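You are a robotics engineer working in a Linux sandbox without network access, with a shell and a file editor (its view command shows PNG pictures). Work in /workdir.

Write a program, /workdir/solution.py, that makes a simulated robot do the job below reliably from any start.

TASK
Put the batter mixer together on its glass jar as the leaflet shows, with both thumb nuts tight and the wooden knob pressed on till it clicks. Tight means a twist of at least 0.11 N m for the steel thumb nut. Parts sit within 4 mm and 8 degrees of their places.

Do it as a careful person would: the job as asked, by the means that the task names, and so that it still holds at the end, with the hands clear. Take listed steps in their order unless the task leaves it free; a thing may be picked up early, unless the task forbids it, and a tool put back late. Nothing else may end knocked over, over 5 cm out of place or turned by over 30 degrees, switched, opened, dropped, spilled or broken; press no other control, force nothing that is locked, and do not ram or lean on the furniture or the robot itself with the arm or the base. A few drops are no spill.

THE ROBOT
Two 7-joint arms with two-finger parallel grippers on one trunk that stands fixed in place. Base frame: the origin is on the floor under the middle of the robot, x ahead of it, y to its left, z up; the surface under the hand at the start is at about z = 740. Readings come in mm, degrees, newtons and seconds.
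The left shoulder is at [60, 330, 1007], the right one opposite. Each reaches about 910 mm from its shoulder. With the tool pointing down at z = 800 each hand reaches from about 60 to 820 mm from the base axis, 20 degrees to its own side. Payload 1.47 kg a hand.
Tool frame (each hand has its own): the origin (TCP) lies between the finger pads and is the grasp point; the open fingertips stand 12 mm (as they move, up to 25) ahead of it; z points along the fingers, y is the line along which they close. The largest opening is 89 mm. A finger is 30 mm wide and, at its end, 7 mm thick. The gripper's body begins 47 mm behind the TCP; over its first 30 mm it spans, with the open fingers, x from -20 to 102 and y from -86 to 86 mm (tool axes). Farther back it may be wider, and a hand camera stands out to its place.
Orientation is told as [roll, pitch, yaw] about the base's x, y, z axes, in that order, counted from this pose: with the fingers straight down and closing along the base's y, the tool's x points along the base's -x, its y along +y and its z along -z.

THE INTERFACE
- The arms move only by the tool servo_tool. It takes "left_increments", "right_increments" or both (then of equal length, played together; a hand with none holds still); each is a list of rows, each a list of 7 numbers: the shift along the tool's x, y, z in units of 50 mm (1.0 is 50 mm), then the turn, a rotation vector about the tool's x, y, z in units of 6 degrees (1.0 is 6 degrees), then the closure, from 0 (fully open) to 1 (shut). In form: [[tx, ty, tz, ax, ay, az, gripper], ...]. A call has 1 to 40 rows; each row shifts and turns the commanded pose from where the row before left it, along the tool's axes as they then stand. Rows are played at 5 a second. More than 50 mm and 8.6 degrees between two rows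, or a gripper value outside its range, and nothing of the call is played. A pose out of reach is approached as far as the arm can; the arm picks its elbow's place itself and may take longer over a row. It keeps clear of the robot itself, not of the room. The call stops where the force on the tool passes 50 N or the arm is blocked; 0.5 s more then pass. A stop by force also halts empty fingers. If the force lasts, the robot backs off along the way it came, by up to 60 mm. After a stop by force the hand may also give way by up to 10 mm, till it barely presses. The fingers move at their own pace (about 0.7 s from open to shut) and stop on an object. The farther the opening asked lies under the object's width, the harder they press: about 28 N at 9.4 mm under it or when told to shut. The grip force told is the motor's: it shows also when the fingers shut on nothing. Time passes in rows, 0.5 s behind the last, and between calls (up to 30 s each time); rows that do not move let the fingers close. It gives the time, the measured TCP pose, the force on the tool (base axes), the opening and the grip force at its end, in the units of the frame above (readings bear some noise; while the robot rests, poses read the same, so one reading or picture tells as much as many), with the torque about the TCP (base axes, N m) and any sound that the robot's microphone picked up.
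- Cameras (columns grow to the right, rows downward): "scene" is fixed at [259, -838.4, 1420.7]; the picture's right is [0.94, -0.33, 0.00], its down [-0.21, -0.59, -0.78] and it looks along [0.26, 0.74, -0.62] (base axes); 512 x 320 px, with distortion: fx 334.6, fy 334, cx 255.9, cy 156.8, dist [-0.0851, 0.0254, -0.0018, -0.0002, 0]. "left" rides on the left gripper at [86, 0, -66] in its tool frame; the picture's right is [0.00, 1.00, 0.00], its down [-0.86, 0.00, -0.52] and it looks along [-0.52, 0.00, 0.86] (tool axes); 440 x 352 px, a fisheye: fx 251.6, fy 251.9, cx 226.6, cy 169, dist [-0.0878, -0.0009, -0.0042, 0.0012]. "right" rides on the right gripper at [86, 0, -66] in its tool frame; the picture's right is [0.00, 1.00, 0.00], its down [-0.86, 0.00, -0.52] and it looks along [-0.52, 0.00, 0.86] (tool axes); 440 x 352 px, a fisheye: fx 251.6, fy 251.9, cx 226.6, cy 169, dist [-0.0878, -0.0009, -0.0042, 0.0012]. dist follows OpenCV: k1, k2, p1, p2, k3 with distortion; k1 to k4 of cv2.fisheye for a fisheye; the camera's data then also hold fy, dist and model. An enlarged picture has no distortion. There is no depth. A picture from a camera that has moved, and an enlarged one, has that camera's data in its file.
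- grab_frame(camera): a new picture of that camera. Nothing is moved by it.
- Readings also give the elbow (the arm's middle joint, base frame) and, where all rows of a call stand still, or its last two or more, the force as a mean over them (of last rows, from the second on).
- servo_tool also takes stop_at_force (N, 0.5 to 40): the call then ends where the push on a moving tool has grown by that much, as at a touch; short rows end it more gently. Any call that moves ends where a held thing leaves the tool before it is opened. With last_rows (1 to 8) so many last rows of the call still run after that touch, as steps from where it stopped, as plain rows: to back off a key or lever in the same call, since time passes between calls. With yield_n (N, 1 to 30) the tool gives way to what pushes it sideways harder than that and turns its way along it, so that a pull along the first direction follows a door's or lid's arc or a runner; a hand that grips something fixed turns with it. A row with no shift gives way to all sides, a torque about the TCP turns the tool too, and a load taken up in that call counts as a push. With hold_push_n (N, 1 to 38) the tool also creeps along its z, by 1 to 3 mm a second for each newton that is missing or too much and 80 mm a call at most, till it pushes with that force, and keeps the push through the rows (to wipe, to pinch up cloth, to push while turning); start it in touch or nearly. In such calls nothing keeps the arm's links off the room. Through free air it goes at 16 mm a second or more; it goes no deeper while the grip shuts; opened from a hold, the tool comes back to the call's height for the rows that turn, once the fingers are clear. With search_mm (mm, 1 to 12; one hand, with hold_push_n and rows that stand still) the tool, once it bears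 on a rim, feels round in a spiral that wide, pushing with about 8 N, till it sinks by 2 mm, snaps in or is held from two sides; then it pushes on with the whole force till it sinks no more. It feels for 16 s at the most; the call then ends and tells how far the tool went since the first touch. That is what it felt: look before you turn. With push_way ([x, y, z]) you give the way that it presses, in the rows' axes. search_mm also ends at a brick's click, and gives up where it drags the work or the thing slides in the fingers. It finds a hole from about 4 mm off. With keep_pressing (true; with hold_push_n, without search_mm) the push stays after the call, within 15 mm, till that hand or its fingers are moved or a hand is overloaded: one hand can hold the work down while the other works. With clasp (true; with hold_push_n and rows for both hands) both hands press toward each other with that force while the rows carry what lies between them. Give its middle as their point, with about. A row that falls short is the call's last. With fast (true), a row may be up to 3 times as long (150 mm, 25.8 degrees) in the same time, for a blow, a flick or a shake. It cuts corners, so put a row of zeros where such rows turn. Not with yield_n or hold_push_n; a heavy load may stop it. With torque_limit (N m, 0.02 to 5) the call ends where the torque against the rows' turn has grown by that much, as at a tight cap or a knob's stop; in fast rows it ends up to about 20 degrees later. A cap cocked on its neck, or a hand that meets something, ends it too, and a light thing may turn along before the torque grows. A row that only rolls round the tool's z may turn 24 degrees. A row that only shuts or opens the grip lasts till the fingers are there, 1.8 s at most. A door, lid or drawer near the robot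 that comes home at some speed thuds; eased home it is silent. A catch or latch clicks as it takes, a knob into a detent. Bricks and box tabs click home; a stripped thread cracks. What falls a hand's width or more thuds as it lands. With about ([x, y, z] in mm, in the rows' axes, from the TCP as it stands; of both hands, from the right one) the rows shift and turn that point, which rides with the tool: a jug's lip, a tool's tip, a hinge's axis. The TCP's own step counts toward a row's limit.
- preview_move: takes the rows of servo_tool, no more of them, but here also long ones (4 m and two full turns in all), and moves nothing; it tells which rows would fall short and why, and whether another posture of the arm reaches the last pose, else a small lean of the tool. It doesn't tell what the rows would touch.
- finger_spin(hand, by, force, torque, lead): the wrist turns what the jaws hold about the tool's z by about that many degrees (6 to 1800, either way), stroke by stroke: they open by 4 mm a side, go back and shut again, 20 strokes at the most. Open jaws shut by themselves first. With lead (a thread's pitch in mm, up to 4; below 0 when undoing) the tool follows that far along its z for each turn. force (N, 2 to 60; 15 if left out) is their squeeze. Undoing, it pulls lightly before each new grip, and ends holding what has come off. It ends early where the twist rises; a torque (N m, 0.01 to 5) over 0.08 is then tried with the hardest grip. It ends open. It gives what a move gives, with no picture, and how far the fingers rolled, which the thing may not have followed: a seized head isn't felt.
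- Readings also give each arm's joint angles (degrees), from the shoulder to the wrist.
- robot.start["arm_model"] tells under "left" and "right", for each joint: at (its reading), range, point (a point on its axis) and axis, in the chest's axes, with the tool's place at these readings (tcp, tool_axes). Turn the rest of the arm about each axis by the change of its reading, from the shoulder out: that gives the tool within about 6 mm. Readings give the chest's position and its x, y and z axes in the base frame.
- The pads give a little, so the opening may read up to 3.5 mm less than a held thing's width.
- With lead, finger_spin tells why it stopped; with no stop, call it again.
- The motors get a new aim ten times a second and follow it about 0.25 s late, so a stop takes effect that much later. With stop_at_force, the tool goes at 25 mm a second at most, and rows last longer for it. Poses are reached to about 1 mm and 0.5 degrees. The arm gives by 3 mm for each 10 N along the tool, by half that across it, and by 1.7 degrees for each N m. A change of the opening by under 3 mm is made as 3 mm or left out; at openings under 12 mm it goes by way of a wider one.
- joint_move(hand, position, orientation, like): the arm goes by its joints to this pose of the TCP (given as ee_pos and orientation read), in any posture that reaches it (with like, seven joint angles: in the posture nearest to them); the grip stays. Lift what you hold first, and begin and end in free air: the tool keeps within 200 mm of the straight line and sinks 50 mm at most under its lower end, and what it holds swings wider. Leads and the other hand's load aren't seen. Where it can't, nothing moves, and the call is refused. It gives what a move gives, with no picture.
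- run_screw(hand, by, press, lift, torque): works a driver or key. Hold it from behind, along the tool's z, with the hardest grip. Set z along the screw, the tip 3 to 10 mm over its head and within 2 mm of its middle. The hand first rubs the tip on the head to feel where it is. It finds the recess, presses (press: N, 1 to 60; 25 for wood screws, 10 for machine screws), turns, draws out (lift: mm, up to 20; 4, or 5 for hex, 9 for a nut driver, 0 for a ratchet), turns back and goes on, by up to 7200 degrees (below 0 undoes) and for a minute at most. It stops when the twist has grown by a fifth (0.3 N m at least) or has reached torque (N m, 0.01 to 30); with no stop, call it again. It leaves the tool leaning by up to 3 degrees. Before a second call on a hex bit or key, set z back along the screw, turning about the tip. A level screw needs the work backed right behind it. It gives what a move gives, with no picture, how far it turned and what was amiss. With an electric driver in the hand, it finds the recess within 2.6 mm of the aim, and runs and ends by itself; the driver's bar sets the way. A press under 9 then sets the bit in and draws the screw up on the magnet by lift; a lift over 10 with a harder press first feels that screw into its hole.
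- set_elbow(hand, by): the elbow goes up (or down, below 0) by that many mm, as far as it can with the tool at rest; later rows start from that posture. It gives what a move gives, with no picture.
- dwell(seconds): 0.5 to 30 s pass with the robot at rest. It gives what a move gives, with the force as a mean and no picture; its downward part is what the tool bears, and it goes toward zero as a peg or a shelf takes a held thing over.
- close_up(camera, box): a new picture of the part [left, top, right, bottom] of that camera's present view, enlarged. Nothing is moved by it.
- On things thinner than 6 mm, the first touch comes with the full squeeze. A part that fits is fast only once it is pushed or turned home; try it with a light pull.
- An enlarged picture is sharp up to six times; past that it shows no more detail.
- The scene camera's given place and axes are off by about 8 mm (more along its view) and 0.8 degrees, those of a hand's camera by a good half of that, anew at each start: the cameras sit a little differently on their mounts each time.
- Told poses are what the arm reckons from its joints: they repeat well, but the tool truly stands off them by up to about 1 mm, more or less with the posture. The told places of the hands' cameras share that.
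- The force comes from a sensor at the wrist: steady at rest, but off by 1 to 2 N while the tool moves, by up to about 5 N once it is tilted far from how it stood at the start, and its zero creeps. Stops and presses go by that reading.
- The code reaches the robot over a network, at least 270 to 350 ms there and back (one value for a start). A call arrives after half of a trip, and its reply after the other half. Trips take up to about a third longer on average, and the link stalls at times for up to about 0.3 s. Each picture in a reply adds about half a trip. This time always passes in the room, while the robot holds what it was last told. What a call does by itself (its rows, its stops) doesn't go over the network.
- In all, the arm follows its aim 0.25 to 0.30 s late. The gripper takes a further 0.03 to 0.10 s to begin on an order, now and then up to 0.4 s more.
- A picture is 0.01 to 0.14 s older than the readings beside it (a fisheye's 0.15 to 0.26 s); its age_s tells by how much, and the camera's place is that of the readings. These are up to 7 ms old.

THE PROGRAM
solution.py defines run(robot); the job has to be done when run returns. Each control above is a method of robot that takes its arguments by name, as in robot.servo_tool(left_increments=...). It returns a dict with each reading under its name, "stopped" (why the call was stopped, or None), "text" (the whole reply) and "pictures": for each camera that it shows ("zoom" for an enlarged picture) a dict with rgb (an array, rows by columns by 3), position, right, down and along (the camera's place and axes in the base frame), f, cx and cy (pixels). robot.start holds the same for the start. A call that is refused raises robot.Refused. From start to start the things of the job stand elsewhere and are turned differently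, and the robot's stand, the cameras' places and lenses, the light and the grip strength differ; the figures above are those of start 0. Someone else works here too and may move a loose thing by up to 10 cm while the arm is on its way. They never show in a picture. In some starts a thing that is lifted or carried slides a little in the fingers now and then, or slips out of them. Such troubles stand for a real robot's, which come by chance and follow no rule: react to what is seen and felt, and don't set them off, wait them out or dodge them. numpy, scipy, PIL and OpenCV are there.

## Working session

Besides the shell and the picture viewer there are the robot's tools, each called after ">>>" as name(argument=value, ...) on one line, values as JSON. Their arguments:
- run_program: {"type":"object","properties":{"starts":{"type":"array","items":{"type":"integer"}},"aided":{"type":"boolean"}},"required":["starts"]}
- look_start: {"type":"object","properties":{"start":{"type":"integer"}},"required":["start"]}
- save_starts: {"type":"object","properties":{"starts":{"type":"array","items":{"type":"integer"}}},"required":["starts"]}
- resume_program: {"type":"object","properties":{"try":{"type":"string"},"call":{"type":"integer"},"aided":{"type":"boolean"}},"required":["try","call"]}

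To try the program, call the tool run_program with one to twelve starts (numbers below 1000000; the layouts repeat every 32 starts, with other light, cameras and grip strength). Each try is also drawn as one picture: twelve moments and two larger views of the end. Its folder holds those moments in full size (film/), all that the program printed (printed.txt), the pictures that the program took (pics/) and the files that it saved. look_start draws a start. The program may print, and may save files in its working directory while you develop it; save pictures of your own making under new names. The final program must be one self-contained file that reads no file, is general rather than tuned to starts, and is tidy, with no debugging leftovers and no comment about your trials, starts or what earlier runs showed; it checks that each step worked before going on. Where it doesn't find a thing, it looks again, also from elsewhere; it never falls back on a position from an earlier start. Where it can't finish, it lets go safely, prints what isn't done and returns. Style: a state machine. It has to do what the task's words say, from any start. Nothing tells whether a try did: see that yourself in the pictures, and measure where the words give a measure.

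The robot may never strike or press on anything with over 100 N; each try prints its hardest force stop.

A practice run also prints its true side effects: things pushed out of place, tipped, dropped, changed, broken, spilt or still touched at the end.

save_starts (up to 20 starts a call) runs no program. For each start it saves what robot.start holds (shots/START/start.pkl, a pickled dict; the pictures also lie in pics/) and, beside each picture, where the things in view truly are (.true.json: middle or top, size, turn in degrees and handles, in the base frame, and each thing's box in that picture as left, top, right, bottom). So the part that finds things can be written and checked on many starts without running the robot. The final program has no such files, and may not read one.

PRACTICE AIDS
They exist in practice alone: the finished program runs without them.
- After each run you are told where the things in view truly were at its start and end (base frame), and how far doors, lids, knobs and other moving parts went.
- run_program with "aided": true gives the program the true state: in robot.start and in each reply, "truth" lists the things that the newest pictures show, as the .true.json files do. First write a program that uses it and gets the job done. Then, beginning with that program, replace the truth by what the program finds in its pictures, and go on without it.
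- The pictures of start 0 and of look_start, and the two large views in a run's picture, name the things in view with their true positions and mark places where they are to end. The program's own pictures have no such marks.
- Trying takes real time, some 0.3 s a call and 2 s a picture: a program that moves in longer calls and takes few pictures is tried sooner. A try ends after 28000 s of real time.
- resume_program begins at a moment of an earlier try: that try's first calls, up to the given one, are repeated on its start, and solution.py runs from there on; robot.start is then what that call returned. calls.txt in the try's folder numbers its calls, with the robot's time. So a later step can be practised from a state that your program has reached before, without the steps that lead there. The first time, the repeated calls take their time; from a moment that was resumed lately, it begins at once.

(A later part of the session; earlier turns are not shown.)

```bash
cd /workdir && cat src/45_arm.py
```

```text
# ---------------------------------------------------------------- one arm

TOOL_AT_REST = np.diag([-1.0, 1.0, -1.0])
JOINT_MARGIN, LEAST_SLACK, SHARED_ROOM, TOUCH = 8, 8, 40, 5


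class Refusal(Trouble):
    """The robot would not take a call."""


class Link:
    """The robot and its latest readings."""

    def __init__(self, robot):
        self.robot, self.reply, self.picture, self.sounds = robot, dict(robot.start), None, ""

    def call(self, control, **arguments):
        try:
            reply = getattr(self.robot, control)(**arguments)
        except self.robot.Refused as refusal:
            raise Refusal(f"{control} was refused: {refusal}") from refusal
        self.reply.update(reply)
        self.picture = reply["pictures"].get("zoom")
        self.sounds += f" {reply['heard']}" if "heard" in reply else ""
        return reply["stopped"]


class Arm:
    """Moves one hand clear of the things in the world, and looks with its camera."""

    def __init__(self, link, name, world, dice):
        start = link.reply
        self.link, self.name, self.world, self.dice = link, name, world, dice
        self.chain = Chain(start["arm_model"][name], pose(start["chest position"], np.array(start["chest axes"]).T))
        self.lens, self.correction, self.zeros = start["pictures"][name], np.eye(4), np.zeros(7)
        self.mount = inv(self.tool) @ camera_pose(self.lens)
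        self.home = pose([400, 1.7 * self.chain.shoulder[1], 1100], downward(0))
        self.aim, self.closure = self.tool, 0.0
        self.held, self.grip, self.width = None, None, 0.0
        self.postures, self.shunned = {}, []

    def read(self, key):
        return np.array(self.link.reply[f"{self.name}_{key}"], float)

    @property
    def joints(self):
        return self.read("joint angles")

    @property
    def tool(self):
        """Where the tool is: its told pose, corrected for the zeros of the joints."""
        R = Rotation.from_euler("xyz", self.read("orientation"), degrees=True).as_matrix()
        return bend(self.chain.forward(self.joints)[1:], self.zeros) @ pose(self.read("ee_pos"), R @ TOOL_AT_REST)

    @property
    def gap(self):
        return float(self.read("finger_gap"))

    def load(self, T):
        """Points of the held part, with the tool at T."""
        return np.zeros((0, 3)) if self.held is None else apply(T @ self.grip, self.held.kind.cloud[::3])

    # -- what can be reached

    def posture(self, T):
        """The easiest posture that reaches T, or None."""
        if self.chain.slack(T) < LEAST_SLACK:
            return None
        key = (*np.round(T[:3, 3] / 8), *np.round(T[:3, :3].ravel() * 12))
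        if key not in self.postures:
            found = [q for q in self.chain.postures(T) if self.within_limits(q, JOINT_MARGIN + 6)]
            self.postures[key] = min(found, key=lambda q: self.chain.strain(q)[0], default=None)
        return self.postures[key]

    def within_limits(self, q, margin):
        return (q > self.chain.low + margin).all() and (q < self.chain.high - margin).all()

    def forearm_room(self, obstacles, q):
        forearm = self.chain.links(q)[1]
        things = min(obstacles.from_points(forearm[:, :3]), self.world.headroom(forearm[:, :3]).min()) - 60
        return min(things, clearance(forearm, obstacles.robot) + SHARED_ROOM)

    def effort(self, obstacles, T):
        """How hard T is for the arm; infinite if it is out of reach."""
        q, room = self.posture(T), clearance(apply(T, hand(40).points), obstacles.robot)
        if q is None or room < 0 or self.forearm_room(obstacles, q) < 10:
            return np.inf
        failures = sum(norm(S[:3, 3] - T[:3, 3]) < 120 and turn_between(S, T) < 12 for S in self.shunned)
        return self.chain.strain(q)[0] + max(0, 45 - self.chain.slack(T)) / 15 + max(0, 25 - room) / 3 + 10 * failures

    def elbow_room(self, T, other, S):
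        """Least distance between this arm at T and the other at S, hand against hand aside."""
        mine, theirs = np.vstack(self.chain.links(self.posture(T))), np.vstack(other.chain.links(other.posture(S)))
        return min(clearance(mine, theirs) + SHARED_ROOM,
                   clearance(apply(T, hand(40).points), theirs), clearance(apply(S, hand(40).points), mine))

    def room(self, obstacles, T):
        """Least distance of the hand at T, and of what it holds, from anything."""
        load, gap = self.load(T), self.gap
        return min(obstacles.from_hand(T, gap), obstacles.under_hand(T, gap),
                   obstacles.from_points(load), self.world.headroom(load).min(initial=30),
                   clearance(apply(T, hand(gap).points), obstacles.robot))

    def follow(self, obstacles, q, way, margin):
        """Posture in which straight moves through some poses end, or None if they are not free."""
        for A, B in zip(way, way[1:]):
            need = min(margin, self.room(obstacles, way[0]), self.room(obstacles, way[-1])) - 1
            for T in between(A, B, int(max(norm(B[:3, 3] - A[:3, 3]) / 15, turn_between(A, B) / 6)) + 1):
                q = self.chain.descend(T, q, relax=False)
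                if q is None or not self.within_limits(q, JOINT_MARGIN):
                    return None
                if self.room(obstacles, T) < need or self.forearm_room(obstacles, q) < 0:
                    return None
        return q

    def can_swing(self, obstacles, q, end, margin):
        """Whether the way by the joints between two postures is free."""
        postures = np.linspace(q, end, 30)
        rooms = [min(self.room(obstacles, self.chain.forward(q)[0]), self.forearm_room(obstacles, q) + 20) for q in postures]
        return min(rooms) >= min(margin + 8, rooms[0], rooms[-1]) - 1

    def raised(self, T, extra):
        """T, lifted till the hand and its load are well over everything that stands on the table."""
        lowest = np.vstack([apply(T, hand(self.gap).points), self.load(T)])[:, 2].min()
        T = shifted(T, Z * max(0, self.world.top() + 55 + extra - lowest))
        for _ in range(6):
            if self.chain.slack(T) < 3 * LEAST_SLACK:
                T = shifted(T, 15 * unit((self.chain.shoulder - T[:3, 3]) * [1, 1, 0]))
        return T

    def ways_up(self, T):
        """Ways from T to a pose over everything: straight up, or first back along the fingers."""
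        backed = [T @ pose([0, 0, -back]) for back in (0, 60, 25)]
        return [[T, S, self.raised(S, extra)] for extra in (0, 90) for S in backed]

    def route(self, T, by_joints):
        """The legs of a free way to T, each a pose and, if it is gone by the joints, a posture."""
        obstacles, here, q, best = Obstacles(self.world, self), self.tool, self.joints, self.posture(T)
        if best is None:
            raise Blocked(f"the {self.name} arm does not reach there")

        def straight(start, way):
            end = None if by_joints else self.follow(obstacles, start, way, margin)
            return end is not None and self.chain.strain(end)[0] < self.chain.strain(best)[0] + 0.5

        for margin in (12, 6, 2):
            if straight(q, [here, T]):
                return [(T, None)]
            exits = [(way[1:], self.follow(obstacles, q, way, margin)) for way in self.ways_up(here)] + [([here], q)]
            entries = [(way[::-1], self.chain.descend(way[-1], best)) for way in self.ways_up(T)] + [([T], best)]
            exits = [(way, end) for way, end in exits if end is not None]
            entries = [(way, start) for way, start in entries
                       if start is not None and self.follow(obstacles, start, way, margin) is not None]
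            for (out, q_up), (down, q_over) in itertools.product(exits, entries):
                crossing = self.follow(obstacles, q_up, [out[-1], down[0]], margin)
                if crossing is not None and straight(crossing, down):
                    return [(S, None) for S in out + down]
                if self.can_swing(obstacles, q_up, q_over, margin):
                    return [(S, None) for S in out] + [(down[0], q_over)] + [(S, None) for S in down[1:]]
        raise Blocked(f"no free way for the {self.name} arm")

    # -- moves

    def call(self, control, **arguments):
        """Work a control of this arm, and see that it has not lost what it holds."""
        stopped = self.link.call(control, **arguments)
        if self.held is not None and self.gap < 1.5:
            name, self.held, self.aim = self.held.kind.name, None, self.tool
            raise Lost(f"the {name} slipped out of the fingers")
        return stopped

    def go(self, T, gap=None):
        """Take the hand to T through free air; empty jaws are first set to a gap."""
        if self.held is None and gap is not None and abs(self.gap - gap) > 3:
            self.jaws(gap)
        try:
            if not any(all(self.leg(S, q) for S, q in self.route(T, by_joints)) for by_joints in (False, True)):
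                raise Blocked(f"the {self.name} hand did not get where it was sent")
        except Blocked:
            self.shunned.append(T)
            raise

    def leg(self, T, q):
        """Go to T, straight or into a posture. Gives whether the hand got there."""
        if q is None and norm(T[:3, 3] - self.aim[:3, 3]) < 1 and turn_between(T, self.aim) < 0.4:
            return True
        stopped = self.line(T) if q is None else self.swing(T, q)
        self.aim = self.tool
        if stopped:
            raise Lost(f"the {self.name} hand met something on its way")
        return norm(self.aim[:3, 3] - T[:3, 3]) < 10 and turn_between(self.aim, T) < 4

    def swing(self, T, q):
        """Go to T by the joints. If the robot will not, lead the tool along the same way."""
        angles = Rotation.from_matrix(T[:3, :3] @ TOOL_AT_REST).as_euler("xyz", degrees=True)
        try:
            return self.call("joint_move", hand=self.name, position=T[:3, 3].tolist(), orientation=angles.tolist(),
                             like=q.tolist())
        except Refusal:
            way = [self.chain.forward(step)[0] for step in np.linspace(self.joints, q, 7)[1:-1]]
            return any(self.line(S) for S in (*way, T))

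    def line(self, *targets, step=25.0, rest=1, **options):
        """Move the commanded pose straight to each target in turn. Gives the reason if the move was stopped."""
        poses = [self.aim]
        for T in targets:
            count = max(norm(T[:3, 3] - poses[-1][:3, 3]) / step, turn_between(poses[-1], T) / min(7, 1 + step / 2))
            poses += between(poses[-1], T, min(int(count) + 1, 41 - rest - len(poses)))
        moves = [inv(A) @ B for A, B in zip(poses, poses[1:])] + [np.eye(4)] * rest
        rows = [[*(move[:3, 3] / 50), *(rotvec(move[:3, :3]) / 6), self.closure] for move in moves]
        stopped = self.call("servo_tool", **{f"{self.name}_increments": np.round(rows, 7).tolist()}, **options)
        self.aim = self.tool if stopped else poses[-1]
        return stopped

    def settle(self, T):
        """Bring the hand, which is near T, right onto it. Gives the offset of the commanded pose."""
        for _ in range(3):
            if norm(T[:3, 3] - self.tool[:3, 3]) > 0.25 or turn_between(T, self.tool) > 0.15:
                self.line(T @ inv(self.tool) @ self.aim, step=4, rest=2)
        return self.aim @ inv(self.tool)

    def lower(self, T):
        """Lower the hand gently to T, or till it touches something. Gives how far over T it is then."""
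        if self.aim[2, 3] - T[2, 3] < 50 or not self.line(shifted(T, 25 * Z), step=4, rest=0, stop_at_force=TOUCH):
            self.line(T, step=1.5, stop_at_force=TOUCH)
        return self.tool[2, 3] - T[2, 3]

    def sink(self, T, near):
        """Lower the hand to within `near` of T; wherever it lands on a rim, try again close by."""
        if self.lower(T) < near:
            return True
        for shift in np.vstack([ring(0.8, 0, n=6), ring(1.6, 0, n=8, phase=20)]):
            lift = self.tool[2, 3] - T[2, 3] + 2.5
            self.line(shifted(self.aim, 2.5 * Z), shifted(T, shift + lift * Z), step=1.5)
            if self.lower(shifted(T, shift)) < near:
                return True
        return False

    def bear_down(self, T, force, enough=lambda: False):
        """Lower the hand onto what is at T and press on it, up to that force. Gives the force reached."""
        free, pressed = self.read("force")[2], 0.0
        self.lower(T)
        while pressed < force and self.aim[2, 3] > T[2, 3] - 1.2 * force - 5 and not enough():
            if self.line(shifted(self.aim, -min(3, 0.6 + (force - pressed) / 5) * Z), step=1, rest=2):
                break
            pressed = self.read("force")[2] - free
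        return pressed

    @contextlib.contextmanager
    def leaning(self, T, force):
        """Keep the shut fingers pressed down on what is at T; they come and go along their own length."""
        hover = shifted(T, 15 * Z)
        self.go(hover @ pose([0, 0, -70]), 0)
        try:
            self.line(hover, step=6, stop_at_force=2 * TOUCH)
            if self.bear_down(self.settle(shifted(T, 8 * Z)) @ T, force) < force or abs(self.tool[2, 3] - T[2, 3]) > 7:
                raise Trouble(f"the {self.name} fingers did not come to rest on the mixer")
            yield
        finally:
            self.line(hover, hover @ pose([0, 0, -70]), step=6)

    def jaws(self, gap):
        self.closure = float(np.clip(1 - gap / FULL_GAP, 0, 1))
        self.link.call("servo_tool", **{f"{self.name}_increments": [[0.0] * 6 + [self.closure]]})

    def spin(self, degrees, torque):
        """Screw what is between the jaws on or off. Gives whether the twist reached that torque."""
        stopped = self.call("finger_spin", hand=self.name, by=degrees, lead=float(np.copysign(THREAD_PITCH, degrees)),
                            torque=torque)
        self.aim, self.closure = self.tool, 1 - self.gap / FULL_GAP
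        return "torque asked for" in (stopped or "")

    # -- looking

    def look(self, point, radius, unscreened=()):
        """Enlarged picture of the ball round a point. Things that are not to count as in the way may be named."""
        local = apply(inv(self.tool @ self.mount @ self.correction), point)
        flat = local[:2] / local[2]
        half = radius / local[2] * np.sqrt(1 + flat ** 2)
        rim = lens_project(self.lens, np.array([[*(flat + half * s), 1] for s in ((-1, 0), (0, -1), (1, 0), (0, 1))]))
        size = np.array(self.lens["rgb"].shape[1::-1])
        low, high = np.clip(rim.min(0), 0, size - 20), np.clip(rim.max(0), 20, size)
        self.link.call("close_up", camera=self.name, box=[*low.tolist(), *high.tolist()])
        screens = [(thing.kind.shape, thing.T) for thing in self.world.built.values() if thing not in unscreened]
        for arm in self.world.arms:
            screens += finger_screens(arm.tool, arm.gap)
            if arm.held not in (None, *unscreened):
                screens.append((arm.held.kind.shape, arm.tool @ arm.grip))
        return View(self.link.picture, self.name, self.tool @ self.mount, self.correction, screens)

    def tour(self, point, radius, count, variety=0.0):
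        """Go to so many places from which a thing shows from different sides, and yield at each."""
        if self.held is None and self.gap < FULL_GAP - 3:
            self.jaws(FULL_GAP)
        obstacles, earlier = Obstacles(self.world, self), []
        sight = turn(Y, 0 if self.held is None else 22) @ self.mount[:3, 2]
        for i in range(count):
            distance = 150 + 1.3 * radius + 90 * variety * (i % 2)
            options = []
            for side, tilt in itertools.product(range(0, 360, 30), (-32, -20, 0, 20, 32)):
                R = downward(side, angle(sight, Z) + tilt)
                way, T = R @ sight, pose(point - R @ (distance * sight + self.mount[:3, 3]), R)
                back = next((d for d in range(0, 161, 20) if self.room(obstacles, shifted(T, -d * way)) > 20), None)
                if back is None:
                    continue
                T = shifted(T, -back * way)
                clear = obstacles.from_points(point - np.outer(np.arange(radius + 30, distance, 10), way))
                cost = back / 50 + max(0, 25 - clear) / 6 + turn_between(self.aim, T) / 90 + abs(abs(tilt) - 20) / 40
                cost += max(0, 45 - min([angle(way, w) for w, _ in earlier], default=45)) / 6
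                cost += variety * max(0, 70 - min([turn_between(T, S) for _, S in earlier], default=70)) / 10
                options.append((cost + 0.6 * self.dice.random(), way, T))
            options.sort(key=first)
            reachable = ((cost + self.effort(obstacles, T), way, T) for cost, way, T in options)
            best = itertools.islice((option for option in reachable if option[0] < np.inf), 5)
            for _, way, T in sorted(best, key=first):
                with contextlib.suppress(Blocked):
                    self.go(T)
                    break
            else:
                raise Trouble(f"the {self.name} camera gets no view")
            earlier.append((way, T))
            yield
```

View /workdir/runs/035_start14/film.png

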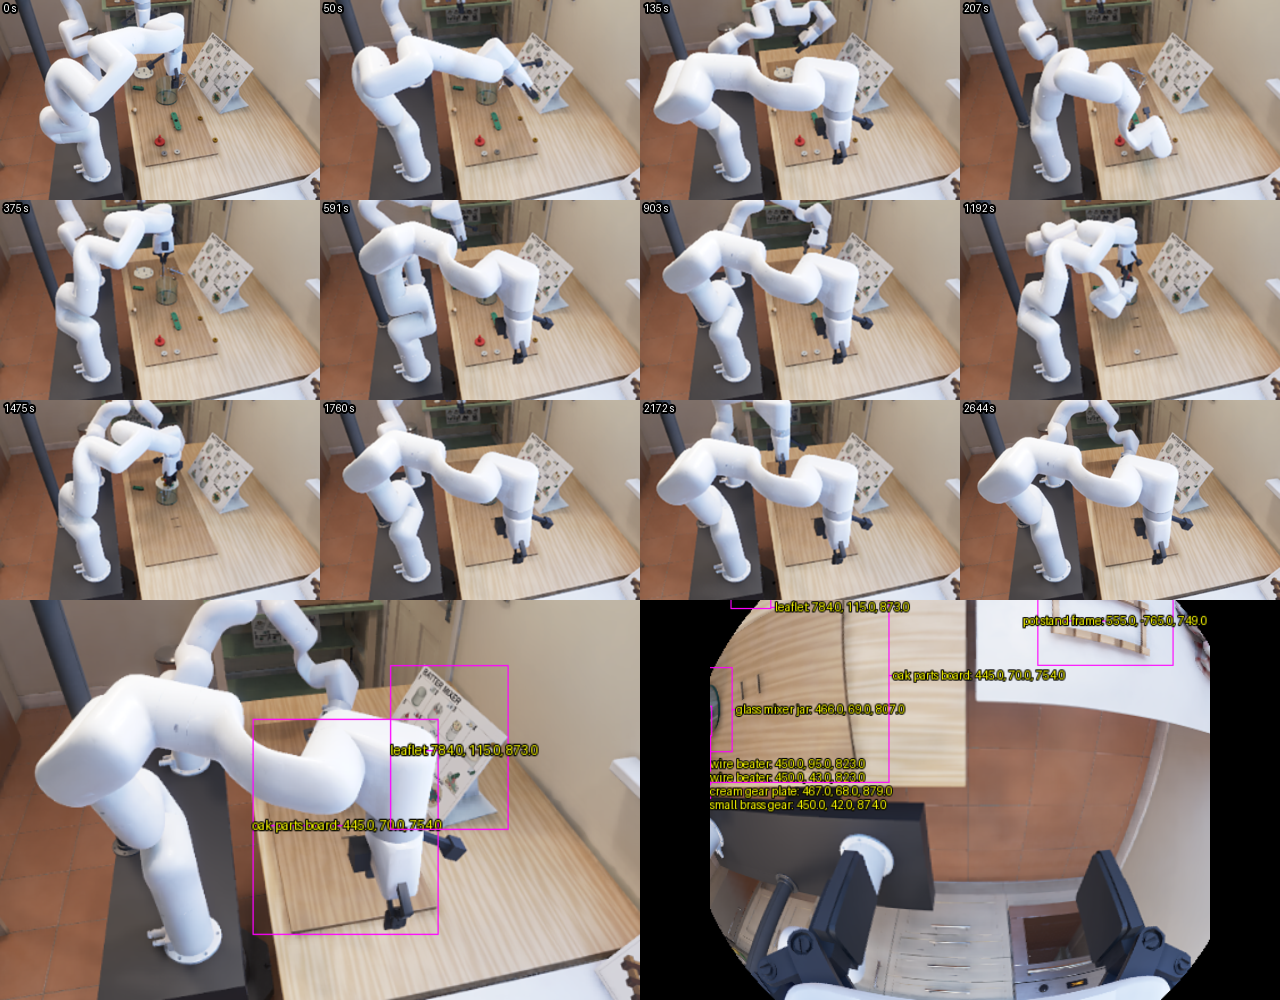

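View /workdir/runs/035_start31/film.png

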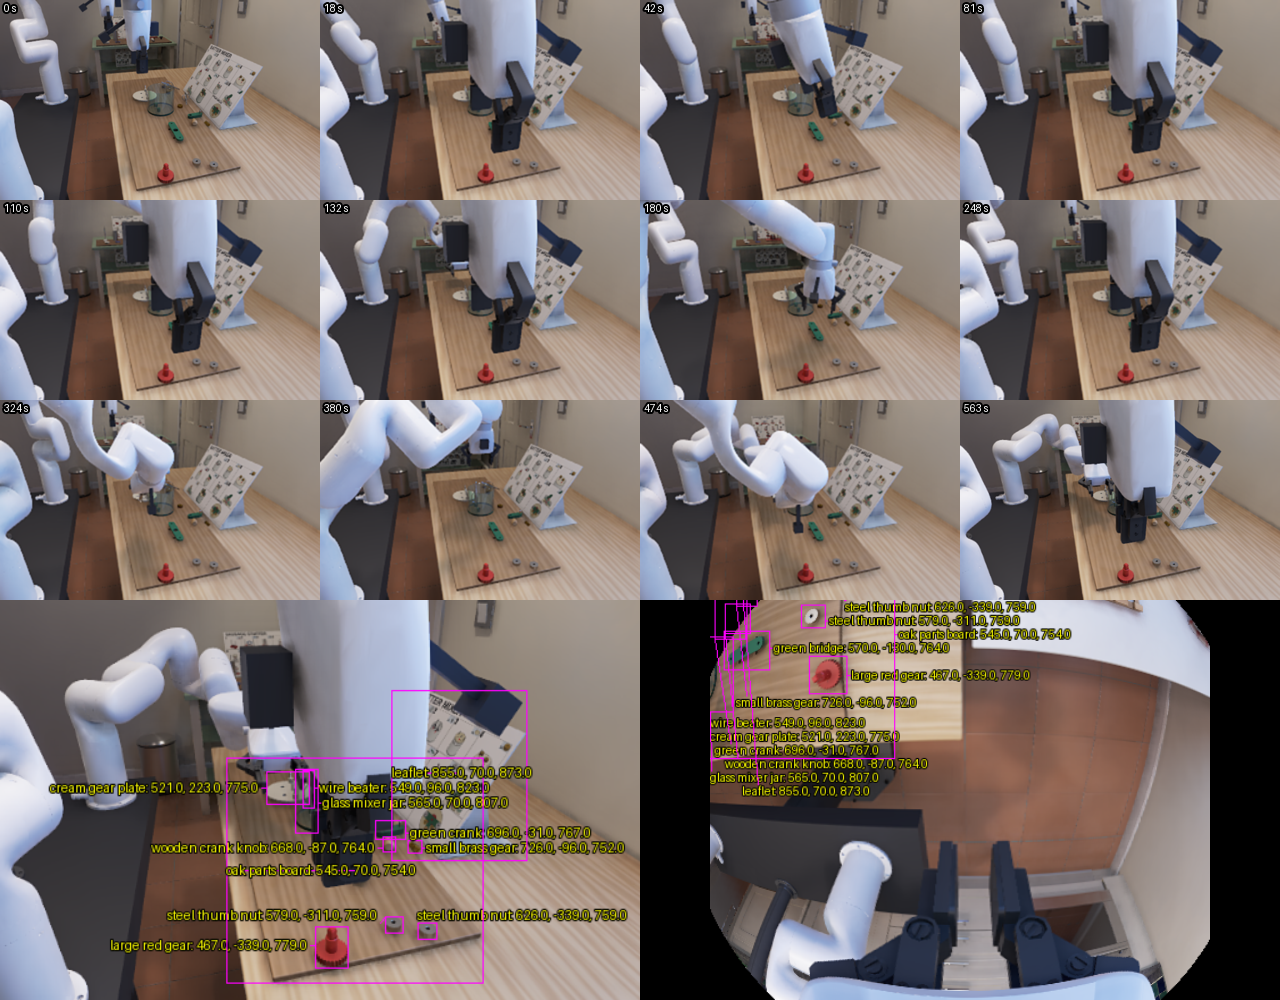

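```bash
cd /workdir && sed -n 30,143p runs/035_start31/log.txt | cut -c1-220 | awk 'NR<=62 || NR>=100'
```

```text
  fit17 recognise_level r bridge a=0.77 core [ 579.19 -125.29  761.59] tilt 0.5 yaw 90.0
  fit18 recognise_level r bridge a=0.74 core [ 567.29 -136.22  755.29] tilt 0.2 yaw 90.0
  fit19 recognise_level r bridge a=0.81 core [ 574.02 -133.8   754.62] tilt 0.3 yaw 90.0
  fit20 recognise_level r bridge a=0.78 core [ 574.41 -137.82  762.57] tilt 0.0 yaw 90.0
  calibrated 9 [-4.45 -4.51 -6.13] [0.57 0.04 0.07] [-0.   -0.    0.05 -0.03 -0.    0.07 -0.01] [ 569.63 -129.02  759.82] stray 0.23 a=0.76
  stock rails 570,-129; plate 522,223; red gear 468,-338; bridge 572,-130; crank 696,-31; brass gear 663,71; brass gear 717,-92; beater 721,141; beater 688,298; thumb nut 627,-340; thumb nut 579,-311; knob 667,-89; stand
== #80 t=217 real=428 beater 1: choose
== #80 t=217 real=428 beater 1: find
   #82 joint_move left {'hand': 'left'} pos [725.8 138.8 936.5] F [-0.4 -0.9 -0.1] M [ 0.12 -0.07  0.04] gap 88.8 stop=None []
  fit21 identify l beater a=0.57 core [721.6  141.88 759.34] tilt 93.0 yaw -20.1
  fit22 identify l brass gear a=0.79 core [662.98  71.25 758.04] tilt 0.4 yaw 17.6
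== #89 t=260 real=468 beater 1: plan
  plan left cost 6.9 gcost 2.6 tilt 20 side -114 pitch 105 g [ 0.   35.04 41.  ] room 10.3 open 11 3.0s
== #89 t=260 real=477 beater 1: pick
  fit23 take l beater a=0.52 core [721.27 141.42 759.19] tilt 93.4 yaw -20.3 d [-0.33 -0.45 -0.15] r [ 0.21 -0.45 -0.03]
   #96 servo_tool left {'stop_at_force': 6} pos [718.  163.3 794.8] F [ 0.  -1.3  0.2] M [0.19 0.   0.05] gap 13.5 stop=None []
  fit24 held l beater a=0.58 core [721.19 141.65 805.56] d [-0.2   0.07 -0.31] r [ 0.12 -0.2  -0.2 ]
== #99 t=286 real=504 beater 1: hand_over
  fit25 held l beater a=0.61 core [454.07 -45.84 888.76] d [ 0.16  0.03 -0.13] r [ 0.22 -0.28  0.04]
  fit26 take r beater a=0.46 core [453.27 -45.24 889.11] tilt 49.8 yaw 0.6 d [-0.8   0.61  0.35] r [-0.35  0.04  0.03]
   #110 servo_tool right {'stop_at_force': 6} pos [453.6 -94.4 938.4] F [ 1.   0.8 -0.2] M [-0.07  0.09  0.13] gap 23.5 stop=None []
   #114 off left [ 2.58  0.7  -0.88] 0.6 at [ 400.    560.87 1100.  ] [] 
  fit27 held r beater a=0.46 core [453.23 -44.58 888.71] d [-0.1  -0.17  0.18] r [-0.01 -0.22 -0.14]
== #115 t=324 real=565 beater 1: fit
   refused joint_move was refused: it found no way there; nothing moved
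  fit28 inspect r jar a=0.47 core [564.22  70.6  764.55] tilt 0.1 yaw -90.2 d [ 3.4  -2.78  0.55] r [-0.01  0.06 -0.17]
  fit29 inspect r jar a=0.47 core [564.18  70.51 764.59] tilt 0.0 yaw -90.2
  fit30 held r beater a=0.39 core [548.54  96.46 937.35] d [ 0.01  0.06 -0.02] r [-0.14 -0.06  0.38]
   #136 servo_tool right {'stop_at_force': 5} pos [548.6  90.4 917.3] F [-0.3  0.2 -0.6] M [-0.03 -0.05  0.  ] gap 5.9 stop=None []
   #137 servo_tool right {'stop_at_force': 5} pos [548.4  90.7 892.8] F [0.  0.  1.2] M [-0.05 -0.02  0.  ] gap 5.9 stop=None []
== #139 t=377 real=645 beater 1: check
   #144 joint_move right {'hand': 'right'} pos [ 563.7  -44.9 1055.8] F [1.2 1.1 0.4] M [-0.13  0.08  0.18] gap 88.8 stop=None []
  fit31 inspect r jar a=0.46 core [564.22  71.04 764.91] tilt 0.2 yaw -90.1 d [-0.53  0.04  0.31] r [-0.01  0.17  0.15]
  fit32 locate r beater a=0.41 core [548.11  96.64 824.07] tilt 0.2 yaw -179.9 d [0.16 0.39 0.16] r [-0.15  0.13 -0.  ]
== #148 t=389 real=661 beater 2: choose
== #148 t=389 real=661 beater 2: find
   #149 off right [1.24 0.63 2.47] 0.3 at [ 400.   -561.13 1100.  ] [] 
   #151 off left [ 0.38  0.02 -3.17] 0.5 at [693.34 297.8  909.72] [] 
  fit33 identify l beater a=0.42 core [689.4  297.71 771.33] tilt 112.6 yaw 177.4
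  fit34 identify l stand a=0.61 core [655.04 239.77 763.43] tilt 0.3 yaw 0.4
  fit35 identify l stand a=0.52 core [654.91 324.95 763.18] tilt 0.1 yaw -1.1
== #158 t=410 real=685 beater 2: plan
  plan left cost 4.3 gcost 1.5 tilt 7 side -2 pitch 120 g [-10.81   0.    52.62] room 5.0 open 11 0.6s
== #158 t=410 real=689 beater 2: pick
  fit36 take l beater a=0.49 core [689.32 298.09 771.44] tilt 113.4 yaw 177.1 d [-0.08  0.38  0.11] r [ 0.11  0.87 -0.12]
   #165 servo_tool left {'stop_at_force': 6} pos [684.9 297.9 786.3] F [-0.4 -0.5 -0.2] M [ 0.07 -0.06  0.03] gap 54.0 stop=None []
  fit37 held l beater a=0.46 core [688.47 297.7  816.2 ] d [-0.13  0.01  0.3 ] r [-0.01 -0.49  0.06]
== #168 t=438 real=715 beater 2: hand_over
   #171 off left [-1.54  0.97  0.56] 0.4 at [ 453.95 -110.55  985.76] [] 
  fit38 held l beater a=0.62 core [ 453.62 -125.81  888.75] d [-0.24  0.    0.47] r [ 0.01 -1.13  0.15]
  fit39 take r beater a=0.41 core [ 452.86 -124.8   888.67] tilt 51.8 yaw -91.3 d [-0.76  1.01 -0.08] r [ 0.97  0.94 -0.39]
   #181 servo_tool right {'stop_at_force': 6} pos [ 453.5 -179.6  930.3] F [1.  1.1 0.2] M [-0.13  0.09  0.14] gap 23.5 stop=None []
   #184 blocked left no free way for the left arm from [453.57 -44.21 914.57] to [ 400.    560.87 1100.  ] [ 0.  0. -1.] [1. 0. 0.]
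   #185 blocked left no free way for the left arm from [453.47 -44.11 914.67] to [ 400.    560.87 1100.  ] [ 0.  0. -1.] [1. 0. 0.]
!!  ['hand_over', 'use', 'go', 'go', '<genexpr>', 'route'] no free way for the left arm
== #185 t=494 real=825 beater 2: choose
== #185 t=494 real=825 beater 2: fit
   #185 blocked left no free way for the left arm from [453.47 -44.11 914.67] to [ 400.    560.87 1100.  ] [ 0.  0. -1.] [1. 0. 0.]
   #185 blocked left no free way for the left arm from [453.47 -44.11 914.67] to [ 400.    560.87 1100.  ] [ 0.  0. -1.] [1. 0. 0.]
!!  ['fit', 'inspect', 'use', 'go', 'go', '<genexpr>', 'route'] no free way for the left arm
== #185 t=494 real=863 beater 2: choose
== #185 t=494 real=863 beater 2: fit
!!  ['fit', 'inspect', 'use', 'go', 'go', '<genexpr>', 'route'] no free way for the left arm
== #185 t=494 real=1199 beater 2: choose
== #185 t=494 real=1199 beater 2: fit
   #185 blocked left no free way for the left arm from [453.47 -44.11 914.67] to [ 400.    560.87 1100.  ] [ 0.  0. -1.] [1. 0. 0.]
   #185 blocked left no free way for the left arm from [453.47 -44.11 914.67] to [ 400.    560.87 1100.  ] [ 0.  0. -1.] [1. 0. 0.]
!!  ['fit', 'inspect', 'use', 'go', 'go', '<genexpr>', 'route'] no free way for the left arm
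== #185 t=494 real=1242 beater 2: finish
   #185 blocked left no free way for the left arm from [453.47 -44.11 914.67] to [ 400.    560.87 1100.  ] [ 0.  0. -1.] [1. 0. 0.]
   #185 blocked left no free way for the left arm from [453.47 -44.11 914.67] to [ 400.    560.87 1100.  ] [ 0.  0. -1.] [1. 0. 0.]
   #186 servo_tool right {'stop_at_force': 5} pos [ 399.1 -562.3  895.3] F [ 0.   0.2 -0.7] M [-0.04  0.    0.01] gap 5.9 stop=None []
   #187 servo_tool right {'stop_at_force': 5} pos [ 399.2 -561.6  869.4] F [-0.1  0.4 -0.4] M [-0.05  0.    0.01] gap 5.9 stop=None []
   #188 servo_tool right {} pos [ 399.3 -561.6  869.6] F [0.  0.3 0. ] M [-0.03  0.    0.01] gap 14.9 stop=None ['heard: thud']
   #189 servo_tool right {} pos [ 399.4 -561.8  914.4] F [ 0.1  0.1 -0.2] M [-0.02  0.01  0.  ] gap 14.9 stop=None ['heard: thud, thud']
   #189 blocked left no free way for the left arm from [453.47 -44.11 914.67] to [ 400.    560.87 1100.  ] [ 0.  0. -1.] [1. 0. 0.]
   #190 off right [-0.66  0.42 -1.73] 0.1 at [ 400.   -561.13 1100.  ] [] 
```

```bash
cd /workdir && sed -n 1,48p runs/035_start14/log.txt | cut -c1-330; echo ...; sed -n 296,322p runs/035_start14/log.txt | cut -c1-260
```

```text
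== #0 t=0 real=0 beater 1: survey
   #2 joint_move left {'hand': 'left'} pos [ 309.4  450.1 1098. ] F [-0.7 -0.1  0.3] M [ 0.01 -0.1   0.  ] gap 88.7 stop=None []
   #20 off left [ 1.    0.76 -2.8 ] 0.5 at [ 400.    561.04 1100.  ] [] 
  stock plate 376,337; red gear 365,-251; bridge 473,-134; crank 320,187; brass gear 603,-140; brass gear 623,-284; beater 590,162; beater 583,297; thumb nut 372,-326; thumb nut 428,-330; knob 271,-0; stand 560,240; stand 603,-128; jar 467,72 board [448.97  67.08 751.97] leaf [693.77 106.2  739.94]
== #32 t=55 real=148 beater 1: calibrate
  fit1 recognise_level l plate a=0.75 core [375.46 336.31 761.52] tilt 0.4 yaw -32.2
   #37 joint_move left {'hand': 'left'} pos [375.2 222.3 956.6] F [-0.2  0.3  0.9] M [-0.13  0.   -0.01] gap 88.7 stop=None []
  fit2 recognise_level l plate a=0.72 core [374.08 339.8  764.69] tilt 0.3 yaw -32.0
  fit3 recognise_level l plate a=0.78 core [371.18 337.96 761.4 ] tilt 0.3 yaw -32.2
   #42 joint_move left {'hand': 'left'} pos [377.1 488.5 940. ] F [-0.5  0.3 -0.1] M [-0.03 -0.06  0.07] gap 88.7 stop=None []
  fit4 recognise_level l plate a=0.79 core [371.73 332.27 765.32] tilt 0.3 yaw -32.1
  fit5 recognise_level l plate a=0.79 core [374.28 334.24 761.42] tilt 0.3 yaw -32.1
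  fit6 recognise_level l plate a=0.75 core [370.81 334.16 761.17] tilt 0.3 yaw -32.1
   #50 joint_move left {'hand': 'left'} pos [459.2 336.5 939.3] F [-0.2 -0.1  0.3] M [ 0.02 -0.05  0.  ] gap 88.7 stop=None []
  fit7 recognise_level l plate a=0.78 core [369.15 336.62 764.36] tilt 0.4 yaw -32.1
   #54 joint_move left {'hand': 'left'} pos [396.2 301.3 983.4] F [0.  0.6 0.1] M [-0.1  -0.01  0.03] gap 88.7 stop=None []
  fit8 recognise_level l plate a=0.81 core [372.16 339.7  763.17] tilt 0.2 yaw -32.0
  fit9 recognise_level l plate a=0.75 core [374.93 338.41 762.1 ] tilt 0.4 yaw -32.1
  fit10 recognise_level l plate a=0.81 core [372.68 338.88 761.05] tilt 0.3 yaw -32.0
  calibrated 10 [-0.8   1.86 -1.04] [-0.36 -0.01  0.21] [-0.    0.03 -0.04  0.03  0.04 -0.03 -0.03] [372.76 336.01 757.81] stray 0.34 a=0.79
  fit11 recognise_level r bridge a=0.83 core [ 471.15 -136.22  767.34] tilt 0.2 yaw 89.9
  fit12 recognise_level r bridge a=0.86 core [ 475.22 -123.7   766.68] tilt 0.5 yaw 90.0
   #65 joint_move right {'hand': 'right'} pos [ 456.4 -164.9  933.6] F [ 0.2  0.2 -0.2] M [0.   0.03 0.01] gap 88.7 stop=None []
  fit13 recognise_level r bridge a=0.76 core [ 463.41 -128.11  766.46] tilt 0.1 yaw 90.2
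  fit14 recognise_level r bridge a=0.84 core [ 464.65 -135.13  766.17] tilt 0.8 yaw 89.9
  fit15 recognise_level r bridge a=0.75 core [ 476.78 -131.    766.89] tilt 0.5 yaw 90.1
  fit16 recognise_level r bridge a=0.84 core [ 467.92 -122.01  766.01] tilt 0.3 yaw 89.9
  fit17 recognise_level r bridge a=0.85 core [ 476.76 -132.19  767.33] tilt 0.1 yaw 89.6
   #77 joint_move right {'hand': 'right'} pos [342.9 -57.8 940.5] F [-1.3  1.6  0.3] M [-0.08 -0.03 -0.11] gap 88.7 stop=None []
  fit18 recognise_level r bridge a=0.86 core [ 464.91 -135.31  766.99] tilt 0.5 yaw 89.6
  fit19 recognise_level r bridge a=0.85 core [ 463.   -128.55  768.02] tilt 0.1 yaw 89.6
  fit20 recognise_level r bridge a=0.89 core [ 463.84 -133.73  768.21] tilt 0.1 yaw 89.8
  calibrated 10 [-4.74 -1.31  3.72] [-0.36 -0.48  0.03] [ 0.    0.05  0.04  0.04 -0.01 -0.    0.04] [ 469.43 -129.62  759.3 ] stray 0.25 a=0.84
  stock rails 469,-130; plate 373,337; red gear 362,-243; bridge 470,-129; crank 316,187; brass gear 601,-133; brass gear 619,-276; beater 586,162; beater 579,297; thumb nut 368,-319; thumb nut 426,-322; knob 268,0; stand 556,240; stand 624,-278; jar 462,73 board [445.15  69.1  751.98] leaf [689.13 106.85 740.41]
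== #83 t=228 real=439 beater 1: choose
== #83 t=228 real=439 beater 1: find
   #85 off left [-0.13 -0.75  2.31] 0.3 at [620.1  162.54 905.43] [] 
  fit21 identify l beater a=0.52 core [585.11 164.75 771.31] tilt 106.2 yaw 50.3
== #88 t=268 real=478 beater 1: plan
  plan left cost 3.0 gcost 0.0 tilt 1 side 51 pitch 105 g [-5.36  0.   43.56] room 12.7 open 11 1.8s
== #88 t=268 real=487 beater 1: pick
  fit22 take l beater a=0.48 core [585.04 164.86 771.49] tilt 106.4 yaw 49.5 d [-0.07  0.11  0.18] r [-0.01 -0.21 -0.25]
   #95 servo_tool left {'stop_at_force': 6} pos [595.7 177.5 781.8] F [0.1 0.1 0.1] M [-0.01  0.03  0.01] gap 54.0 stop=None []
  fit23 held l beater a=0.55 core [584.85 164.26 816.33] d [-0.09 -0.05 -0.12] r [-0.   -0.3  -0.47]
== #98 t=295 real=517 beater 1: hand_over
   #98 blocked left no free way for the left arm from [595.66 177.51 826.48] to [339.8  -54.12 880.5 ] [ 0.41 -0.71 -0.58] [-0.28  0.5  -0.82]
!!  ['hand_over', 'go', 'go', '<genexpr>', 'route'] no free way for the left arm
== #98 t=295 real=536 beater 1: choose
...
   #614 servo_tool right {'stop_at_force': 5} pos [461.1  68.5 933.9] F [-1.   0.1  3.4] M [-0.05 -0.14  0.  ] gap 22.0 stop=None []
== #616 t=1744 real=3598 crank: check
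  fit117 inspect r bridged plate a=0.74 core [466.08  68.01 867.53] tilt 0.3 yaw -90.0 d [-0.32  0.17  0.02] r [-0.23  0.23  0.16]
  fit118 locate r crank a=0.75 core [452.23  68.42 914.62] tilt 2.0 yaw 179.4 d [-0.09  0.05 -0.51] r [-0.16  2.01 -0.15]
== #623 t=1752 real=3607 knob: choose
== #623 t=1752 real=3607 knob: find
   #625 off left [ 0.08  2.05 -1.85] 0.2 at [255.48   0.65 846.56] [] 
  fit119 identify l knob a=0.12 core [255.1  -12.62 762.73] tilt 74.6 yaw -3.1
  fit120 identify l stand a=0.04 core [258.62   6.54 746.02] tilt 1.2 yaw 0.3
   #632 joint_move left {'hand': 'left'} pos [ 267.7    5.9 1006.5] F [ 0.1 -0.2  0.1] M [0.03 0.01 0.04] gap 88.7 stop=None []
  fit121 identify l knob a=0.12 core [258.34   7.98 776.07] tilt 116.0 yaw -0.0
  fit122 identify l stand a=0.04 core [253.76 -11.89 772.23] tilt 4.9 yaw 0.7
!!  ['find', 'refute'] the knob is not where it seemed to be
== #635 t=1792 real=3637 knob: survey
   #636 off left [-0.4  -0.65  1.96] 0.3 at [ 309.36  450.1  1098.17] [] 
   #640 joint_move left {'hand': 'left'} pos [ 572.8  450.  1053.1] F [0.  0.1 0.6] M [-0.02  0.05  0.02] gap 88.7 stop=None []
  stock rails 469,-130; knob 553,242; stand 555,325; jar 466,68; beater 450,94; beater 450,42; plate 466,68; brass gear 450,94; brass gear 449,41; red gear 475,68; bridge 475,68; thumb nut 475,118; thumb nut 475,18; crank 452,68 board [445.15  69.1  751.98] le
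== #667 t=1847 real=3682 knob: choose
== #667 t=1847 real=3682 knob: find
  fit123 identify l knob a=0.21 core [555.01 239.72 755.8 ] tilt 3.3 yaw 5.8
  fit124 identify l stand a=0.59 core [554.96 239.68 763.99] tilt 0.3 yaw 0.6
  fit125 identify l knob a=0.26 core [555.13 239.31 756.04] tilt 3.6 yaw -3.4
  fit126 identify l stand a=0.63 core [555.07 239.41 764.42] tilt 0.2 yaw 0.2
!!  ['find', 'refute'] the knob is not where it seemed to be
== #676 t=1876 real=3703 knob: survey
   #677 off left [ 1.21  1.44 -0.28] 0.2 at [ 309.36  410.1  1098.17] [] 
   #683 joint_move left {'hand': 'left'} pos [ 572.3  160.  1053.5] F [-0.1  0.3  0. ] M [-0.05  0.   -0.02] gap 88.7 stop=None []
```

```bash
cd /workdir && grep -n "heard" runs/035_start14/log.txt | cut -c1-220; ls runs/035_start14/film; sed -n 47,100p runs/035_start14/log.txt | cut -c1-230; grep -n -i "thud" runs/035_start14/calls.txt | head; head -5 runs/035_start14/calls.txt
```

```text
236:   #485 finger_spin right {'hand': 'right', 'by': 780, 'lead': 1.0, 'torque': 0.2} pos [474.5 119.  917.5] F [-0.2  0.9  0.6] M [-0.15 -0.03  0.01] gap 40.5 stop=the twist at the wrist rose to the torque asked for ['
00_0s.png
01_50s.png
02_135s.png
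03_207s.png
04_375s.png
05_591s.png
06_903s.png
07_1192s.png
08_1475s.png
09_1760s.png
10_2172s.png
11_2644s.png
!!  ['hand_over', 'go', 'go', '<genexpr>', 'route'] no free way for the left arm
== #98 t=295 real=536 beater 1: choose
== #98 t=295 real=536 beater 1: hand_over
  fit24 held l beater a=0.50 core [454.97 232.18 888.31] d [0.22 0.11 0.34] r [ 0.02  0.68 -0.14]
   #105 joint_move right {'hand': 'right'} pos [455.8 140.7 956. ] F [-0.5  0.2  0.9] M [-0.11 -0.02 -0.05] gap 23.9 stop=None []
  fit25 take r beater a=0.56 core [454.29 231.46 888.61] tilt 50.6 yaw -90.1 d [-0.68 -0.72  0.3 ] r [-0.05  0.16 -0.15]
   #110 servo_tool right {'stop_at_force': 6} pos [454.5 174.7 928.9] F [-0.7  0.2  0.3] M [-0.06 -0.05 -0.08] gap 23.9 stop=None []
  fit26 held r beater a=0.56 core [453.61 231.3  887.67] d [-0.51 -0.06 -0.11] r [-0.26  0.12  0.82]
== #115 t=348 real=606 beater 1: fit
  fit27 inspect r jar a=0.62 core [464.38  69.94 764.07] tilt 0.1 yaw -90.3 d [3.06 2.38 0.07] r [-0.07 -0.04 -0.27]
  fit28 inspect r jar a=0.62 core [464.36  69.91 764.06] tilt 0.1 yaw -90.3
  fit29 held r beater a=0.54 core [447.79  96.14 937.07] d [-0.13 -0.12  0.14] r [ 0.08 -0.26 -0.63]
   #127 servo_tool right {'stop_at_force': 5} pos [449.9  91.1 916.9] F [-0.4  0.2 -0.7] M [-0.04 -0.05  0.  ] gap 6.1 stop=None []
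   #128 servo_tool right {'stop_at_force': 5} pos [449.4  91.  892.6] F [-0.2 -0.1  2. ] M [-0.11  0.05  0.  ] gap 6.1 stop=None []
== #130 t=388 real=669 beater 1: check
  fit30 inspect r jar a=0.66 core [464.24  70.3  763.91] tilt 0.2 yaw -90.2 d [-0.36 -0.14 -0.16] r [-0.09  0.15  0.07]
  fit31 locate r beater a=0.52 core [448.66  95.97 823.27] tilt 0.6 yaw -90.5 d [0.36 0.3  0.36] r [-0.39  0.51 -0.41]
== #137 t=396 real=679 beater 2: choose
== #137 t=396 real=679 beater 2: find
   #138 off right [-2.31  0.3  -1.48] 0.2 at [ 400.   -560.96 1100.  ] [] 
  fit32 identify l beater a=0.49 core [576.91 296.63 769.24] tilt 108.5 yaw 71.1
  fit33 identify l stand a=0.59 core [554.9  239.72 763.08] tilt 0.2 yaw -4.9
== #145 t=414 real=700 beater 2: plan
  plan left cost 2.3 gcost 0.5 tilt 11 side -20 pitch 105 g [ 0.    9.23 42.53] room 10.9 open 11 0.8s
== #145 t=414 real=705 beater 2: pick
  fit34 take l beater a=0.49 core [576.8  296.35 769.28] tilt 109.4 yaw 71.3 d [-0.12 -0.28  0.04] r [-0.05  0.97  0.03]
   #152 servo_tool left {'stop_at_force': 6} pos [564.  305.6 794.2] F [-0.7 -0.1  2.6] M [0.1  0.05 0.03] gap 54.0 stop=stopped in row 12 (left hand): the force on the tool changed by as much as was asked; the commanded pose now 
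!!  ['pick', 'take'] the fingers met something beside the beater
== #153 t=438 real=727 beater 2: choose
== #153 t=438 real=727 beater 2: find
   #157 joint_move left {'hand': 'left'} pos [582.4 293.6 960.1] F [-0.3  0.4 -0.3] M [-0.06 -0.06  0.  ] gap 88.7 stop=None []
  fit35 identify l beater a=0.33 core [575.09 294.63 765.19] tilt 104.4 yaw 83.0
   #165 joint_move left {'hand': 'left'} pos [546.6 312.8 957.6] F [0.1 0.2 0.3] M [-0.03  0.02  0.01] gap 88.7 stop=None []
  fit36 identify l beater a=0.48 core [577.07 296.07 769.  ] tilt 109.3 yaw 72.9
== #167 t=470 real=761 beater 2: plan
  plan left cost 5.2 gcost 2.6 tilt 17 side 161 pitch 105 g [ 0.   35.04 41.  ] room 16.0 open 11 0.6s
== #167 t=470 real=761 beater 2: pick
  fit37 take l beater a=0.50 core [576.97 295.65 768.79] tilt 108.8 yaw 73.0 d [-0.1  -0.42 -0.21] r [-0.68 -0.23  0.23]
   #174 servo_tool left {'stop_at_force': 6} pos [571.8 308.4 806.8] F [-0.1  0.3  0.3] M [-0.03 -0.01  0.02] gap 13.7 stop=None []
  fit38 held l beater a=0.39 core [576.89 295.15 813.85] d [-0.16  0.   -0.05] r [0.03 0.26 0.17]
== #177 t=489 real=782 beater 2: hand_over
  fit39 held l beater a=0.49 core [355.92 -68.44 889.69] d [-0.14  0.01 -0.08] r [ 0.05  0.6  -0.44]
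  fit40 take r beater a=0.50 core [355.69 -68.06 890.42] tilt 49.7 yaw 0.8 d [-0.24  0.39  0.73] r [-0.95 -0.74  0.63]
   #189 servo_tool right {'stop_at_force': 6} pos [ 356.7 -121.3  935.5] F [-0.9  0.6  0.5] M [-0.11 -0.07 -0.09] gap 23.6 stop=None []
  fit41 held r beater a=0.52 core [355.51 -68.18 890.57] d [ 0.09  0.08 -0.04] r [-0.05 -0.09  1.22]
== #194 t=530 real=840 beater 2: fit
  fit42 inspect r jar a=0.60 core [464.6   70.65 764.14] tilt 0.1 yaw -90.0 d [-0.35  0.36  0.24] r [ 0.24 -0.02  0.22]
  fit43 held r beater a=0.62 core [448.87  43.61 937.  ] d [-0.21 -0.16  0.32] r [-0.04 -0.25 -0.37]
   #207 servo_tool right {'stop_at_force': 5} pos [447.9  44.6 916. ] F [-0.7  0.3 -0.9] M [-0.05 -0.08  0.01] gap 6.1 stop=None []
   #208 servo_tool right {'stop_at_force': 5} pos [448.6  44.6 893. ] F [-0.7  0.3  2.5] M [-0.11 -0.09  0.01] gap 6.1 stop=None []
== #210 t=567 real=900 beater 2: check
   #212 off right [-1.12  0.59 -1.36] 0.2 at [463.39  85.25 979.22] [] 
  fit44 inspect r jar a=0.56 core [464.1   70.58 764.01] tilt 0.2 yaw -90.2 d [ 0.07 -0.5  -0.13] r [-0.19  0.11 -0.2 ]
  fit45 locate r beater a=0.55 core [447.97  45.04 822.65] tilt 0.5 yaw 90.4 d [ 0.46  0.08 -0.37] r [0.02 0.54 0.79]
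1 6.2 s servo_tool
2 9.8 s joint_move
3 10.1 s close_up
4 12.6 s servo_tool
5 12.8 s close_up
```

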